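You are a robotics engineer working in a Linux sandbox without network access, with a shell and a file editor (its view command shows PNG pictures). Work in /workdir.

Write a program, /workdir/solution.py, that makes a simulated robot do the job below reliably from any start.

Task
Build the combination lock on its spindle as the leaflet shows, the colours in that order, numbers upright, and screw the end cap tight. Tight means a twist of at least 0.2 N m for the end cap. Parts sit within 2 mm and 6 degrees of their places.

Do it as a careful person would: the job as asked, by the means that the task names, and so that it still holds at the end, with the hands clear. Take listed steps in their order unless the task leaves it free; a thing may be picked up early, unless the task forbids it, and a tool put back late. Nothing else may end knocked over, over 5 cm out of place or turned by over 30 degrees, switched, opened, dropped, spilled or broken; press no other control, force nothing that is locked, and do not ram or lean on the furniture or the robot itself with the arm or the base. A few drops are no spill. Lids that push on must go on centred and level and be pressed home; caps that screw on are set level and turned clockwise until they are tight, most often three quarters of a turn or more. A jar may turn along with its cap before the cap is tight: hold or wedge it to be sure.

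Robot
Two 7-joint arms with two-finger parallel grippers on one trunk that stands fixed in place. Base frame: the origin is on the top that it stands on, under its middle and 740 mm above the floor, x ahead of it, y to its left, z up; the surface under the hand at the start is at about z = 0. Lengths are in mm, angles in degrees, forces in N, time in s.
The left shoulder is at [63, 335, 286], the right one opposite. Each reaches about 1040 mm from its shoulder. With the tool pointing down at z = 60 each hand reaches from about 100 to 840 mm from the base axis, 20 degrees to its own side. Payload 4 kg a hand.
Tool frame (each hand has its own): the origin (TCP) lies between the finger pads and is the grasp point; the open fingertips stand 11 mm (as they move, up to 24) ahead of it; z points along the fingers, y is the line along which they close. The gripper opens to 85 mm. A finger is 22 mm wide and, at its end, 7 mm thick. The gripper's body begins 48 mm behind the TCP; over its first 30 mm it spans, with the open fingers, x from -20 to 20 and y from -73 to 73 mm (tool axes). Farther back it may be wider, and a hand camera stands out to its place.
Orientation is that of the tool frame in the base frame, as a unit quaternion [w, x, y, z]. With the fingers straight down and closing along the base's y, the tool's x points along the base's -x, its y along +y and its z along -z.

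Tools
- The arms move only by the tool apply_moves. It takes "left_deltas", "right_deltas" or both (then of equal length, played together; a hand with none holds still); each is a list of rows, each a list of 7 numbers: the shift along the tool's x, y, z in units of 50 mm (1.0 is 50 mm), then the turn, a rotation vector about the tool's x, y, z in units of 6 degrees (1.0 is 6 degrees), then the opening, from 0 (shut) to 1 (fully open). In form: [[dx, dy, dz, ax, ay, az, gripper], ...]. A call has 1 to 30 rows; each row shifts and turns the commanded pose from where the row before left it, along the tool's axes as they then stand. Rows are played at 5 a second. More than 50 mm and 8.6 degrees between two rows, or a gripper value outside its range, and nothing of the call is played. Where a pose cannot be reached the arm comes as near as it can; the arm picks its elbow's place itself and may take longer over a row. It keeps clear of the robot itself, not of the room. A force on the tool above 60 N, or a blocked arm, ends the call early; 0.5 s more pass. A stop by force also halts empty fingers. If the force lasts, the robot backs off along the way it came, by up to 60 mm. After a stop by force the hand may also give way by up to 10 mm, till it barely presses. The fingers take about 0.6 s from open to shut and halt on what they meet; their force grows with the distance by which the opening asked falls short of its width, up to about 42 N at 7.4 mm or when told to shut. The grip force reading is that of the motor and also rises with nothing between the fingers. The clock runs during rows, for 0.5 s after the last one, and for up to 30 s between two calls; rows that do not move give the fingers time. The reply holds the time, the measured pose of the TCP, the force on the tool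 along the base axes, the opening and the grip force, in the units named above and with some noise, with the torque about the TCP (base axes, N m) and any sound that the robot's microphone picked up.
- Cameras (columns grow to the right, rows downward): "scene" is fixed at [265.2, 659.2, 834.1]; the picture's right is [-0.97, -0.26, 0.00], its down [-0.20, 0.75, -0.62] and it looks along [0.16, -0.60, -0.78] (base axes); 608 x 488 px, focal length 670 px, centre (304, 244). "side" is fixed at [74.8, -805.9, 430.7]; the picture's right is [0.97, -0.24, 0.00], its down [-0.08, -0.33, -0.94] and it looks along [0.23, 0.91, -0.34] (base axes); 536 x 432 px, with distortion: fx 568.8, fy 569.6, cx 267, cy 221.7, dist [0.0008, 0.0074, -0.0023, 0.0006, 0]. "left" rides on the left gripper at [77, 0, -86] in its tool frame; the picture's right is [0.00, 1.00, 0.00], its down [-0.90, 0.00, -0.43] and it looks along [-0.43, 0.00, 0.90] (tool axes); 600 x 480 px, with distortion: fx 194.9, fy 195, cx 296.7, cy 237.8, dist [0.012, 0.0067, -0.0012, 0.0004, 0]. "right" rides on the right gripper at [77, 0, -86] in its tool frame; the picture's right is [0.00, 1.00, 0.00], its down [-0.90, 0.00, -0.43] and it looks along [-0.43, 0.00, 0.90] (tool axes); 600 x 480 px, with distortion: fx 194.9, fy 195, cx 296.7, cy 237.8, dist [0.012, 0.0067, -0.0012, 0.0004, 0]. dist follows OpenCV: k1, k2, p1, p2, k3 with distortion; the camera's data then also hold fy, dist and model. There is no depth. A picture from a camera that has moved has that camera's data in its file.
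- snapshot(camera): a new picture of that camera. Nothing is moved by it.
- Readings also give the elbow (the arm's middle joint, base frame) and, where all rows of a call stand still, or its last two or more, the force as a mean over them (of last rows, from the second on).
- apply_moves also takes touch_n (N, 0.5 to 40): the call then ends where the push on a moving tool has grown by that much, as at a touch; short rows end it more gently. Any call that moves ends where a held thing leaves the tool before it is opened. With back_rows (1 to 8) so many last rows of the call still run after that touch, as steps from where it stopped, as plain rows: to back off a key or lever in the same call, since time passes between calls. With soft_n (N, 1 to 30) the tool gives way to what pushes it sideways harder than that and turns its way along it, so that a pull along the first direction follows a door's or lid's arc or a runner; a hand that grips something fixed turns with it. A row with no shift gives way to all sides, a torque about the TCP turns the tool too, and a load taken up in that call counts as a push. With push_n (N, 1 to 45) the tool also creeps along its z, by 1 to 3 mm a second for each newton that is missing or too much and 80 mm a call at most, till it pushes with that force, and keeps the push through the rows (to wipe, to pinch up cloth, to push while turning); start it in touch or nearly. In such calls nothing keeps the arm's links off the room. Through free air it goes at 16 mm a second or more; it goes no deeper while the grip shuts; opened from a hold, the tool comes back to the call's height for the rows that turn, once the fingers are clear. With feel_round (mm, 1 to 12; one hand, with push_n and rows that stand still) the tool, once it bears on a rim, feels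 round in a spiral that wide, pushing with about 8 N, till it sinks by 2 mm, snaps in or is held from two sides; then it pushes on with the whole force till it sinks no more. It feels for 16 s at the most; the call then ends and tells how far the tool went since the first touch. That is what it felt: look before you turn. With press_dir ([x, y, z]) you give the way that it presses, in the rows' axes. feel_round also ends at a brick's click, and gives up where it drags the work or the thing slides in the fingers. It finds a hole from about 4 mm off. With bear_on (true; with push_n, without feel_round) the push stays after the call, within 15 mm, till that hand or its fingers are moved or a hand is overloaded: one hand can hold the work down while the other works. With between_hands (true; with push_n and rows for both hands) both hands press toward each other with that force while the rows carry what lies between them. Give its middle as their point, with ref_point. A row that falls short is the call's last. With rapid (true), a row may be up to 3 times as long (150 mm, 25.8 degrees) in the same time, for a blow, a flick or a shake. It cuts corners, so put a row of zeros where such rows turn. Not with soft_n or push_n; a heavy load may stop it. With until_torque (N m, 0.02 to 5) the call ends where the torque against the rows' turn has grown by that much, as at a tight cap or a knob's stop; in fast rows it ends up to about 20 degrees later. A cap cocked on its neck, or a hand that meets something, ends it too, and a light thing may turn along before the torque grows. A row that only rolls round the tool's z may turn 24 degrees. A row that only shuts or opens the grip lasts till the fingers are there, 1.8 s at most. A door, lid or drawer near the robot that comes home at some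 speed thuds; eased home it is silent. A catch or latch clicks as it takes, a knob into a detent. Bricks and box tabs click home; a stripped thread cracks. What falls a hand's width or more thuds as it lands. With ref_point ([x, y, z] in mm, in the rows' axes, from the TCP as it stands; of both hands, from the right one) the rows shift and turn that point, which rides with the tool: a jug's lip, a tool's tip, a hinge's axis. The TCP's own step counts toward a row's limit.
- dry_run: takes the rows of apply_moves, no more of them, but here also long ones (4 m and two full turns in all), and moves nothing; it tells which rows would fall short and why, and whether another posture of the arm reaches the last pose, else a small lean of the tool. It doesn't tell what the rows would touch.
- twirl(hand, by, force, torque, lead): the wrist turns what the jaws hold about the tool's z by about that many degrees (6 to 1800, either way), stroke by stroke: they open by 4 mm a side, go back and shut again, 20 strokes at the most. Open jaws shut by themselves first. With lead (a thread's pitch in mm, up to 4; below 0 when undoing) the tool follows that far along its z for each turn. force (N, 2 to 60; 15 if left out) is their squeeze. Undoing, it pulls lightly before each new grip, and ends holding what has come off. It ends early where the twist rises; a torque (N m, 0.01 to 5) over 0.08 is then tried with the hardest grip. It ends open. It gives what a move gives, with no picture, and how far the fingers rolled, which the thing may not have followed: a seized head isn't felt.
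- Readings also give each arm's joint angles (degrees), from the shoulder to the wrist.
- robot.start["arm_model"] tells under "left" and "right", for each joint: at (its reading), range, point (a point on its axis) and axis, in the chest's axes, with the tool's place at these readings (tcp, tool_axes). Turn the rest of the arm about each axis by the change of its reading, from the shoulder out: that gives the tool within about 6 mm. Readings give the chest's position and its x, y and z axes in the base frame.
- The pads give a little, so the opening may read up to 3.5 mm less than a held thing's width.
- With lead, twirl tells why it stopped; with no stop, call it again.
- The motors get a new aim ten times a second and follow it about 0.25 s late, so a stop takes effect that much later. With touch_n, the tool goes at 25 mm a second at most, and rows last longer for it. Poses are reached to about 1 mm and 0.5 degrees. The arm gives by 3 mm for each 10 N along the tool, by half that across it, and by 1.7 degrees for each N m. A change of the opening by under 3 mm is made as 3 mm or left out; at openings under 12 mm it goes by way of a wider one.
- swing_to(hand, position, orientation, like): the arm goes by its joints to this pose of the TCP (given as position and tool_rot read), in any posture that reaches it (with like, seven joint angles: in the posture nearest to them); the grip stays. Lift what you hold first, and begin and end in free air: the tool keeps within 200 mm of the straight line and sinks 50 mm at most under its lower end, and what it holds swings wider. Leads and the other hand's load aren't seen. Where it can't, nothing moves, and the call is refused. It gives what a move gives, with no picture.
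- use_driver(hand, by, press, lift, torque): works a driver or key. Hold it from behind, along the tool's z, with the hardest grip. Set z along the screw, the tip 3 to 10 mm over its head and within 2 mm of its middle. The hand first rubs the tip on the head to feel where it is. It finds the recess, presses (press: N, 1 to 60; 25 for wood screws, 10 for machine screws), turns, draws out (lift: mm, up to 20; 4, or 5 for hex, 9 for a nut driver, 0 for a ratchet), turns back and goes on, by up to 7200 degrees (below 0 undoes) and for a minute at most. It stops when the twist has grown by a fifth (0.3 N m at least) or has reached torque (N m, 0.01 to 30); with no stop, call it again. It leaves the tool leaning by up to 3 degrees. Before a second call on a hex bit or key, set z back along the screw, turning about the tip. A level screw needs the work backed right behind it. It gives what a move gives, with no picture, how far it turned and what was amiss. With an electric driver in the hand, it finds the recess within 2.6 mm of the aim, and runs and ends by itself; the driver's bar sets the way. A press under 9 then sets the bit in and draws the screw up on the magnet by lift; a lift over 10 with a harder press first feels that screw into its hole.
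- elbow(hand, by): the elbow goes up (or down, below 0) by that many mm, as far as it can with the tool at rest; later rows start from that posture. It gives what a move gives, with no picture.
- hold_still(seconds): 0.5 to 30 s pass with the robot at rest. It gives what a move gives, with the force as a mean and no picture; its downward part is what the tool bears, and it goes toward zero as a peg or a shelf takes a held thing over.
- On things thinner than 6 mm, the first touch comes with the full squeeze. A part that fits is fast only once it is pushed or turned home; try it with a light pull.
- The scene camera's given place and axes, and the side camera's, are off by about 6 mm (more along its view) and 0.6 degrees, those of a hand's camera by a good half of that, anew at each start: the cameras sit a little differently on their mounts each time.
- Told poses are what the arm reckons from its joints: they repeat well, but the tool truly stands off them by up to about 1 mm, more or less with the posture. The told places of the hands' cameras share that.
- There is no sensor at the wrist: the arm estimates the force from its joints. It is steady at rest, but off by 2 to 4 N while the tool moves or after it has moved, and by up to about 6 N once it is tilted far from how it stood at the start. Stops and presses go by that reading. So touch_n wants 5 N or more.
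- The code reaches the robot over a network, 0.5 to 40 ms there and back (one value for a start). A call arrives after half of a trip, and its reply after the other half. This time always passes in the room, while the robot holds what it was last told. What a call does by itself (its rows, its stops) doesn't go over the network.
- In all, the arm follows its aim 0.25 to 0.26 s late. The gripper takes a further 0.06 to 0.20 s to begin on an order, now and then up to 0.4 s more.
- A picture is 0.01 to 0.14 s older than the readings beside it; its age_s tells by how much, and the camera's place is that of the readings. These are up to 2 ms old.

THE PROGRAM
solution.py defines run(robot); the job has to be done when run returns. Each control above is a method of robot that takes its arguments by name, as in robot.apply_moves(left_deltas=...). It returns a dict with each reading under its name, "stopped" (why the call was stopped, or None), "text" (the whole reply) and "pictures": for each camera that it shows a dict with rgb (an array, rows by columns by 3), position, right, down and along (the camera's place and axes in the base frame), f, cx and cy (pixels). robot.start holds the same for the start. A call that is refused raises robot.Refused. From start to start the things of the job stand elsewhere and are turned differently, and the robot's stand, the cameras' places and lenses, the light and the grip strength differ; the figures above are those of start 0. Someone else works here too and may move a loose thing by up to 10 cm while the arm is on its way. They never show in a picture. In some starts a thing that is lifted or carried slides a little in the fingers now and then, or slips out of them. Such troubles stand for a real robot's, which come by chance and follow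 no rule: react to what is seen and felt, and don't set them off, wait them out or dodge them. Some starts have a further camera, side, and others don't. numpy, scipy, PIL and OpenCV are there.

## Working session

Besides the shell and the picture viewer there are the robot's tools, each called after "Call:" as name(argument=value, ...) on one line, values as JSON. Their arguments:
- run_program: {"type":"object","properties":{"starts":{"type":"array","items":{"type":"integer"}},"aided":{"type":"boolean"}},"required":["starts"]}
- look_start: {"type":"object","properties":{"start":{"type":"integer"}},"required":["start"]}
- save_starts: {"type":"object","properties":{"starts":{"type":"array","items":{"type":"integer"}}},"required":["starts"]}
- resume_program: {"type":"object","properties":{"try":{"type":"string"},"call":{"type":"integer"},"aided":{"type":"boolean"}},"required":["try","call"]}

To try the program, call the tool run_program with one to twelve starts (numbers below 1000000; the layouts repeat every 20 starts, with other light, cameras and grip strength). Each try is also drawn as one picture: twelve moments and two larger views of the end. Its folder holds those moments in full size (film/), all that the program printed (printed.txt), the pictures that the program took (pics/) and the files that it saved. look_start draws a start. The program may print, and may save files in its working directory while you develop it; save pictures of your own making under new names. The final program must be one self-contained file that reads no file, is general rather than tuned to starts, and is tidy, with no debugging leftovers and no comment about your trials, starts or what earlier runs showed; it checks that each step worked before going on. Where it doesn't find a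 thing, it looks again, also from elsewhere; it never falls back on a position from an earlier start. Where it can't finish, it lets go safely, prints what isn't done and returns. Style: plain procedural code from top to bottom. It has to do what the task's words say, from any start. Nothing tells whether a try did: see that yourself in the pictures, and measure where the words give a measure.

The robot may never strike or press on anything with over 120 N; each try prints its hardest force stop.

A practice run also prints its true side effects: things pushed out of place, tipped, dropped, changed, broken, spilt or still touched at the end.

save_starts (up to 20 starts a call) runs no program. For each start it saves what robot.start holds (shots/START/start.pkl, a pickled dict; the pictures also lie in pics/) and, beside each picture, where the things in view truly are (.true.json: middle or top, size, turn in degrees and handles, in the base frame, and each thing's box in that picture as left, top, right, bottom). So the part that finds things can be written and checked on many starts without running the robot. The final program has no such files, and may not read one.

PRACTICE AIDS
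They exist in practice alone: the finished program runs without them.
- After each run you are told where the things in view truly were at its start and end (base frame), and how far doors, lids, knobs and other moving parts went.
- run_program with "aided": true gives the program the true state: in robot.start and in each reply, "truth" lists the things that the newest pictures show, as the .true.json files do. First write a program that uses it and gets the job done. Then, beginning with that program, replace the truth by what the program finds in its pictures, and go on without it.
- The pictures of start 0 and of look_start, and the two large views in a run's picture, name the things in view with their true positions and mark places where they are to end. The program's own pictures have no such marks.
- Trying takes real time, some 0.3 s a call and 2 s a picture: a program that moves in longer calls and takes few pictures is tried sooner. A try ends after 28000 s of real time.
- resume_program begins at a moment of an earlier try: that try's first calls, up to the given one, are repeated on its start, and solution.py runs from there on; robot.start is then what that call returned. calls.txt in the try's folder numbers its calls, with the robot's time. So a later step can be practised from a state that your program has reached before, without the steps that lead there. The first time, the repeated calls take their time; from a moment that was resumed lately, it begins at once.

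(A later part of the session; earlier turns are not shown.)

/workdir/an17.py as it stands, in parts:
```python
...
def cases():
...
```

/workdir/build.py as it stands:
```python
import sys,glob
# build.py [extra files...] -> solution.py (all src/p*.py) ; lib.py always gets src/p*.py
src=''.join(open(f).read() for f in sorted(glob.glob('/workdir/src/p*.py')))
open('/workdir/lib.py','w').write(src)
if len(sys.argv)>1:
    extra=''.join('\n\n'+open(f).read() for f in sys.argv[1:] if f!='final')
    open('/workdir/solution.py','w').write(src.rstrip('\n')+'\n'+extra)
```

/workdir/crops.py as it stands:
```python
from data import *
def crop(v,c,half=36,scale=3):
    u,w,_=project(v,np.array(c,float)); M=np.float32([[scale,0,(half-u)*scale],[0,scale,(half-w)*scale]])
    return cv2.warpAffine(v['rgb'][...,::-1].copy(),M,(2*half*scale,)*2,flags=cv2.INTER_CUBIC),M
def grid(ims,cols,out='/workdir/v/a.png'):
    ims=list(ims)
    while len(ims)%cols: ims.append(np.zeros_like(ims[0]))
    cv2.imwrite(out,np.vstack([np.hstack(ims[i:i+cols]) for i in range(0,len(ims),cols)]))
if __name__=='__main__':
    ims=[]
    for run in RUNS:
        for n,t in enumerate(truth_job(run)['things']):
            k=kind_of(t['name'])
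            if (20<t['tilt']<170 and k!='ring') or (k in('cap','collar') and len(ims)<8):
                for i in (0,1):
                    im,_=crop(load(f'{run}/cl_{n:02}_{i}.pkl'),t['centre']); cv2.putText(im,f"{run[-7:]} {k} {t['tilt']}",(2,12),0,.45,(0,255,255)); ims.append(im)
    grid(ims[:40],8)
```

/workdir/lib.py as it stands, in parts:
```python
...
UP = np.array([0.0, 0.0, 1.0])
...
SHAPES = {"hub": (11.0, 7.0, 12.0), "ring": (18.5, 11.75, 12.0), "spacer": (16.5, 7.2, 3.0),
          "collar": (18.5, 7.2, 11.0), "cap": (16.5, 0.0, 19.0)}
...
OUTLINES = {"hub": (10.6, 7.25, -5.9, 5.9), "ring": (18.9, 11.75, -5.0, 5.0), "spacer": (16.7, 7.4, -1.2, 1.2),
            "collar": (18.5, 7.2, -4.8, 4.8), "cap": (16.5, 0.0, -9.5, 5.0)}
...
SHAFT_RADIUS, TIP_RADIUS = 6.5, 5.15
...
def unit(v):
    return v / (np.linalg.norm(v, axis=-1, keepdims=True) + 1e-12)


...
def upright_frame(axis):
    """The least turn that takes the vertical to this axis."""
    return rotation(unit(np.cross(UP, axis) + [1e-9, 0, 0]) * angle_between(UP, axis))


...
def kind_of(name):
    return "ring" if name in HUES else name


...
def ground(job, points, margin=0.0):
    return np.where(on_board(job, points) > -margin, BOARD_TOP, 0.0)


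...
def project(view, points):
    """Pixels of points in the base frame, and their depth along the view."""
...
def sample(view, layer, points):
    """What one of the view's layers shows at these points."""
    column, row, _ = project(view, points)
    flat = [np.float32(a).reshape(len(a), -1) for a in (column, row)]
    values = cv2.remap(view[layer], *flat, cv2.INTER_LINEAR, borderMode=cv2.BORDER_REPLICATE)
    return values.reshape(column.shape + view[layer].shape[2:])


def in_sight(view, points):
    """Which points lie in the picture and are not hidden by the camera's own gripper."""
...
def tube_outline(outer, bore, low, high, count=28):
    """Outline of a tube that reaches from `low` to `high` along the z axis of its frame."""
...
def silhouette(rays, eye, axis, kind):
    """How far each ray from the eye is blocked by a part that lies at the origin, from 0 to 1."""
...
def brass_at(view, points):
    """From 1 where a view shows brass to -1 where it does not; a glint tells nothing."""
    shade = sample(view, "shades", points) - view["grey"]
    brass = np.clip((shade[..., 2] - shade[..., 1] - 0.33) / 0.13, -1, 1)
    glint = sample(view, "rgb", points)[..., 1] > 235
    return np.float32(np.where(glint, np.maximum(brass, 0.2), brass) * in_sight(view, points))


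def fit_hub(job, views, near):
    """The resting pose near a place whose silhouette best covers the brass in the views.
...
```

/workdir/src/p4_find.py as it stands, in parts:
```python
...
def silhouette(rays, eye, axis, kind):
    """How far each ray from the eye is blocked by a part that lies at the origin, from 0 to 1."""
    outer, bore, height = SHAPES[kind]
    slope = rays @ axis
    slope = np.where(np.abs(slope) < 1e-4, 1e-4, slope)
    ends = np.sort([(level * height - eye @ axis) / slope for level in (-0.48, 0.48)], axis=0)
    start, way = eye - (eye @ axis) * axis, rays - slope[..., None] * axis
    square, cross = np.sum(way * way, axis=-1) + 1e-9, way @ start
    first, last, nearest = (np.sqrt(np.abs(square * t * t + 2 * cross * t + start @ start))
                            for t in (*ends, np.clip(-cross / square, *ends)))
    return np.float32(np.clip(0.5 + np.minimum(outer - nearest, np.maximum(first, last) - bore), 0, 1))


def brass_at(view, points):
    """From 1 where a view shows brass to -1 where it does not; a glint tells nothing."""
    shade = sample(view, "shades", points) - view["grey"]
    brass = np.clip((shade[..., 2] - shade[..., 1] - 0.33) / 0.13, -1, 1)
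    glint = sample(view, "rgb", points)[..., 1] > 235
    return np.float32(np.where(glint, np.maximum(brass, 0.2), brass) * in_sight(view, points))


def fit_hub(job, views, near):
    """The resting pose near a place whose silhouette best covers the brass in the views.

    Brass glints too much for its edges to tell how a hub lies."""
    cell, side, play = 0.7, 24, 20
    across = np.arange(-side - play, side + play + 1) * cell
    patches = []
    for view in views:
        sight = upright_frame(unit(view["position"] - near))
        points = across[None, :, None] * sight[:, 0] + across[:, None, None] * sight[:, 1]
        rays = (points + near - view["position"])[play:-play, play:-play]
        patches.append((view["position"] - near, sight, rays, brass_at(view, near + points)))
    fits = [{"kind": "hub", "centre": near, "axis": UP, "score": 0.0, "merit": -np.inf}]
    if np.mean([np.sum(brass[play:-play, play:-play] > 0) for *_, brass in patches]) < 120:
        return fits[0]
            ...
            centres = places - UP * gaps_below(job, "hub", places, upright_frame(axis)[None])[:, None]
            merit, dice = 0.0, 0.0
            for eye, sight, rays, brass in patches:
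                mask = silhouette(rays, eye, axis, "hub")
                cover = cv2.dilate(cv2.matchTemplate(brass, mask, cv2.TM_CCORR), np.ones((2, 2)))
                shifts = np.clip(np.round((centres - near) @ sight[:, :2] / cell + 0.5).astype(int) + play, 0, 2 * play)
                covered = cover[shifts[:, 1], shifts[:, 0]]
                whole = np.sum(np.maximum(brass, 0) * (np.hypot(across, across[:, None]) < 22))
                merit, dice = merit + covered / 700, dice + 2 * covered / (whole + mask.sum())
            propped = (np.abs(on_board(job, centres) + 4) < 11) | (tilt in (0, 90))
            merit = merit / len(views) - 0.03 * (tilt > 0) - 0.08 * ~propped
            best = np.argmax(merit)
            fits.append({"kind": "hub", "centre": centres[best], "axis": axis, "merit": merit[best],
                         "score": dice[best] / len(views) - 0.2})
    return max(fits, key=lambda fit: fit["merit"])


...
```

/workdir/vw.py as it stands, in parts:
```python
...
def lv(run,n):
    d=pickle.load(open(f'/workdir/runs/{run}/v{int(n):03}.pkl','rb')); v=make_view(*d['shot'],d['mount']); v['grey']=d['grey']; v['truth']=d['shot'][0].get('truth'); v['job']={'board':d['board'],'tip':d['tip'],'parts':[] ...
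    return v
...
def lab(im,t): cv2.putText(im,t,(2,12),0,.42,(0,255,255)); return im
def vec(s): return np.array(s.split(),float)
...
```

View /workdir/v/a.png

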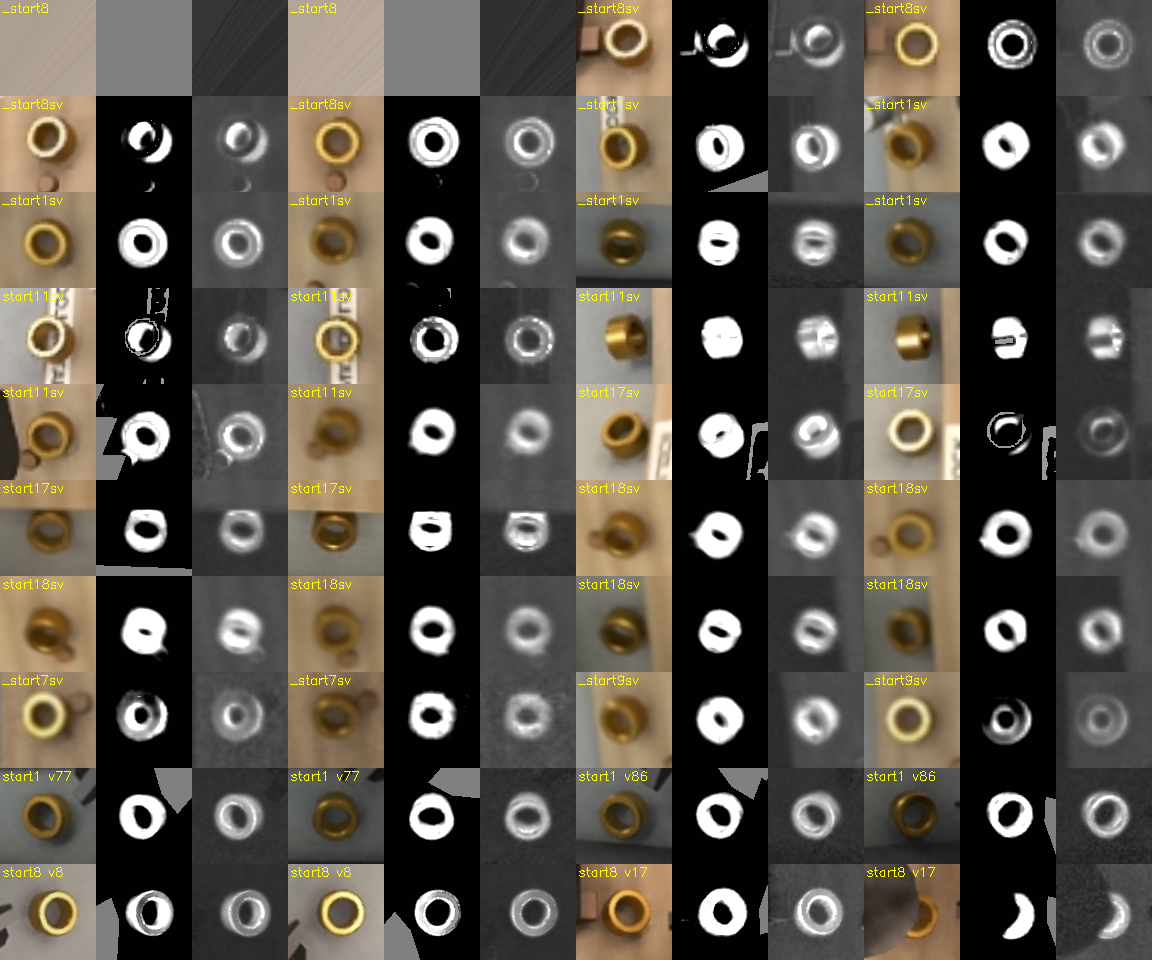

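```bash
cd /workdir && cat > an19.py <<'E'
exec(open('an17.py').read().split('ims=[]')[0])
ims=[]; seen=set()
for name,job,vs,t in cases():
    c=np.array(t['centre'],float); tt=min(t['tilt'],180-t['tilt'])
    if (name[:7],*c) not in seen:
        seen.add((name[:7],*c)); p=fit_hub(job,vs,np.r_[c[:2],15]); c=p['centre']
        for v in vs[:2]:
            s=upright_frame(unit(v['position']-c)); a=np.arange(-20,20,.25); pts=c+a[None,:,None]*s[:,0]+a[:,None,None]*s[:,1]
            m=silhouette(pts-v['position'],v['position']-c,p['axis'],'hub'); b=brass_at(v,pts)*127+128
            ims.append(lab(np.uint8(np.dstack([m*255,b,b])).copy(),f"{name} {p['score']:.2f}"))
grid(ims[:32],8)
E
python3 an19.py 012_start1 012_start2 012_start8
```

```text
(no output)
```

View /workdir/v/a.png

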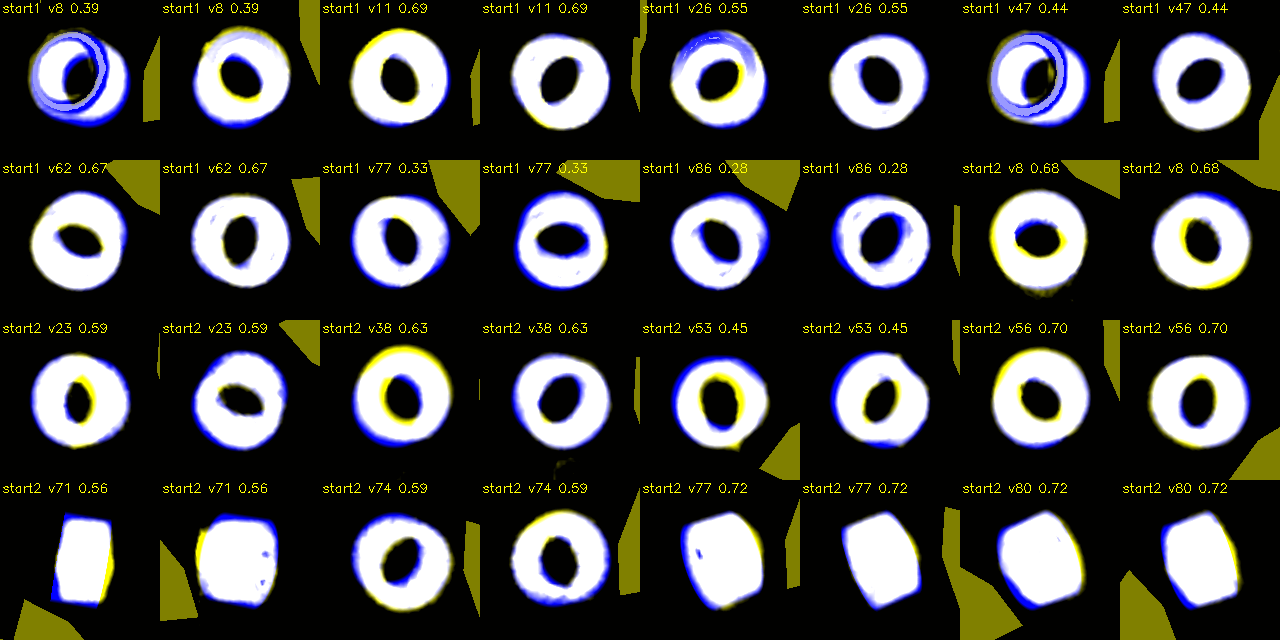

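```bash
cd /workdir && python3 - <<'E'
p='src/p4_find.py'; s=open(p).read()
a=s.index('def brass_at('); b=s.index('def fit_hub(')
s=s[:a]+'''def brass_at(view, points):
    """From 1 where a view shows brass, or its glint, to -1 where it shows what lies round it."""
    shade, seen = sample(view, "shades", points) - view["grey"], in_sight(view, points)
    golden = shade[..., 2] - shade[..., 1]
    brass = np.clip((golden - 0.25 - 0.45 * np.median(golden)) / 0.1, -1, 1)
    glint = np.clip((shade[..., 0] - np.percentile(shade[..., 0], 75) - 0.13) / 0.06, -1, 0.7)
    return np.float32(np.maximum(brass, glint) * seen)


'''+s[b:]
s=s.replace('''    outer, bore, height = SHAPES[kind]
    slope = rays @ axis''','''    outer, bore, low, high = OUTLINES[kind]
    slope = rays @ axis''').replace('(level * height - eye @ axis) / slope for level in (-0.48, 0.48)','(level - eye @ axis) / slope for level in (low, high)')
s=s.replace('dice + 2 * covered / (whole + mask.sum())','dice + (covered + mask.sum()) / (whole + mask.sum())').replace('"score": dice[best] / len(views) - 0.2','"score": 2 * (dice[best] / len(views) - 0.55)')
s=s.replace('''    cell, side, play = 0.7, 24, 20
''','''    cell, side, play = 0.7, 24, 20
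    near = np.append(near[:2], ground(job, near) + 7)
''')
open(p,'w').write(s)
E
python3 build.py; python3 an17.py old 012_start1 012_start2 012_start8 012_start9 | cut -c1-120
```

```text
_start8 0 [ 0.83 -3.26  1.    0.    0.  ] [0. 0. 1.]
_start8sv 40 [ 1.91 -0.26  0.67  5.    0.73] [-0.71  0.    0.71]
_start8 40 [ 1.07 -0.63  0.67  5.    0.82] [-0.71  0.    0.71]
_start8sv 41 [2.1  1.27 0.67 4.   0.73] [-0.71  0.    0.71]
_start8 41 [ 0.05 -0.64  0.67  4.    0.79] [-0.71  0.    0.71]
start11sv 0 [0.93 0.29 0.   0.   0.31] [0. 0. 1.]
start11sv 90 [ 0.75 -0.76  0.5   0.    0.76] [-0.98  0.17  0.  ]
start11 90 [ 0.09 -2.27  0.5   0.    0.84] [-0.98  0.17  0.  ]
start17sv 47 [-2.12 -0.36  0.67 -2.    0.84] [0.71 0.   0.71]
start17 47 [-0.94  1.26  0.67 -2.    0.82] [0.71 0.   0.71]
start18sv 0 [-1.81  4.64  0.    0.    0.73] [0. 0. 1.]
start18sv 0 [-0.36  3.37  0.    0.    0.83] [0. 0. 1.]
_start7sv 90 [-0.72  0.36 -0.5   0.    0.85] [1. 0. 0.]
_start7 90 [ 0.52 -0.87 -0.5   0.    0.84] [1. 0. 0.]
_start8sv 0 [ 1.42 -3.34  0.    0.    0.83] [0. 0. 1.]
_start8sv 40 [1.37 0.5  0.67 5.   0.72] [-0.71  0.    0.71]
_start8 40 [ 0.87 -1.53  0.67  5.    0.79] [-0.71  0.    0.71]
_start8sv 41 [1.99 0.69 0.67 4.   0.72] [-0.71  0.    0.71]
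_start8 41 [0.56 0.89 0.67 4.   0.83] [-0.71  0.    0.71]
start2 v53 42 [-0.89 -0.58 -0.33  3.    0.7 ] [-0.71  0.    0.71]
start2 v71 90 [-0.59 -0.78 -0.5   0.    0.8 ] [0.98 0.17 0.  ]
start2 v77 90 [ 0.77 -1.58 -0.5   0.    0.85] [-0.94  0.34  0.  ]
start2 v80 90 [-1.63 -0.66 -0.5   0.    0.85] [-0.94  0.34  0.  ]
start2 v124 90 [-1.43 -0.95 -0.5   0.    0.85] [-0.87  0.5   0.  ]
start8 v23 0 [1.4  0.59 0.   0.   0.43] [0. 0. 1.]
start8 v32 0 [1.17 1.14 0.   0.   0.36] [0. 0. 1.]
start8 v38 0 [1.19 0.66 0.   0.   0.39] [0. 0. 1.]
True 40 [0.11 0.25 0.08 0.33 0.71] [1.04 1.54 0.25 1.47 0.12] 0.3108401298522949
False 78 [ 0.16 -0.52  0.03  0.21  0.72] [0.84 0.95 0.25 1.11 0.14] 0.0
51.86273789405823
```

```bash
cd /workdir && sed -n '/> screw_cap/,$p' runs/012_start1/log.txt | cut -c1-190; cat > an20.py <<'E'
from vw import *
ims=[]
for run in sys.argv[2:]:
    L=open(f'runs/{run}/log.txt').read().split('\n')
    for i,l in enumerate(L):
        m=re.search(r'fit_tip  view(\d+) = \(\[(.*?)\], (.*?)\)',l)
        if not m: continue
        r=re.search(r'refit view\d+ <(\w+) \[(.*?)\].*= \(\[(.*?)\], \[(.*?)\], (.*?)\)',L[i-1])
        if not re.search(sys.argv[1],r[1]): continue
        v=lv(run,m[1]); p={'kind':kind_of(r[1]),'centre':vec(r[3]),'axis':vec(r[4])}; tip=vec(m[2]); c=(p['centre']+tip)/2
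        im,A=crop(v,c,48,2.5 if 0 else 3)
        for cc,ax,o in((p['centre'],p['axis'],tube_outline(*OUTLINES[p['kind']])),(tip,UP,tube_outline(TIP_RADIUS,0,-.01,0,14))):
            pts,_,sh=o(cc[None],upright_frame(ax)[None],v['position']); u,w,_=project(v,pts[sh])
            for a,b in zip(u,w): cv2.circle(im,(int(round(a*3+A[0,2])),int(round(b*3+A[1,2]))),0,(0,255,0),-1)
        t=[t for t in v['truth'] or [] if t['centre'][2]>142]
        ims.append(lab(im[:,30:-30].copy(),f"{run[-2:]} v{m[1]} {r[5]} {m[3]} T{t[0]['tilt'] if t else ''}"))
grid(ims[:28],7)
E
python3 an20.py . 012_start1 012_start2
```

```text
1209.9 > screw_cap 
1209.9   plan_grasp  <cap [ 396.9 -127.3   18.7] tilt 0 s 0.67> (left, right) = <plan right [ 396.9 -127.3   36.5] h-180/l0 direct True ll 0 s 56>
1215.6   identify  (view122, view123) [ 396.89 -127.32   18.65] (cap) True = (<cap [ 396.5 -129.1   18.6] tilt 0 s 0.66>)
1215.6   examine  right <cap [ 396.5 -129.1   18.6] tilt 0 s 0.66> ([ 396.89 -127.32   36.47], h-180/l0) = True
1215.6   plan_grasp  <cap [ 396.5 -129.1   18.6] tilt 0 s 0.66> (right) = <plan right [ 396.5 -129.1   36.4] h165/l0 direct True ll 0 s 56>
1215.6   > take  <cap [ 396.5 -129.1   18.6] tilt 0 s 0.66> <plan right [ 396.5 -129.1   36.4] h165/l0 direct True ll 0 s 56>
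1217.3     refit view124 <cap [ 396.5 -129.1   18.6] tilt 0 s 0.66> (3, 3, 0.30, 1, 1, 1) .. = ([ 396.54 -129.17   18.6 ], [-0.  0.  1.], 0.60)
1223.3   < take = [ 0.    0.   17.82]
1223.3   over_spindle  right 0.00 ([ 397.7 -128.3   67. ], h165/l-0) = (11.98, h-160/l0)
1223.3   > take_aim  right <cap [ 396.5 -129.1   18.6] tilt 0 s 0.66> [ 0.    0.   17.82] h-160/l0
1226.3     refit view125 <cap [256.7  26.5 160. ] tilt 0 s 0.66> (2, 2, 0.50, 1, 1, 1) .. = ([256.24  26.77 159.95], [-0. -0.  1.], 0.56)
1226.3     fit_tip  view125 = ([231.36  16.57 138.5 ], 0.43)
1226.3   < take_aim = [232.32  17.3  165.15]
1230.8   !! call 1066 apply_moves right: stopped in row 6 (right hand): the force on the tool changed by as much as was asked; the comma | [232.2  17.7 164.9] F [-0.1, 1.1, -1.4] open 32.8 
1231.9   !! call 1067 apply_moves right: stopped in row 3 (right hand): the force on the tool changed by as much as was asked; the comma | [232.2  17.8 164.9] F [-0.1, 1.3, -1.5] open 32.8 
1231.9   sink  right [232.32  17.3  165.15] h-160/l0 126.50 = 138.25
1257.3   !! call 1068 twirl right: the grip shut on nothing | [232.3  19.1 161.9] F [0.4, 1.7, 0.9] open 0.0 
1257.3   {'stopped': 'the grip shut on nothing', 'time_s': 1257.3, 'heard': 'thud', 'fingers rolled': 310.0, 'strokes': 2}[-0.08, 0.11, 0.04]
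1259.3 < screw_cap = None
```

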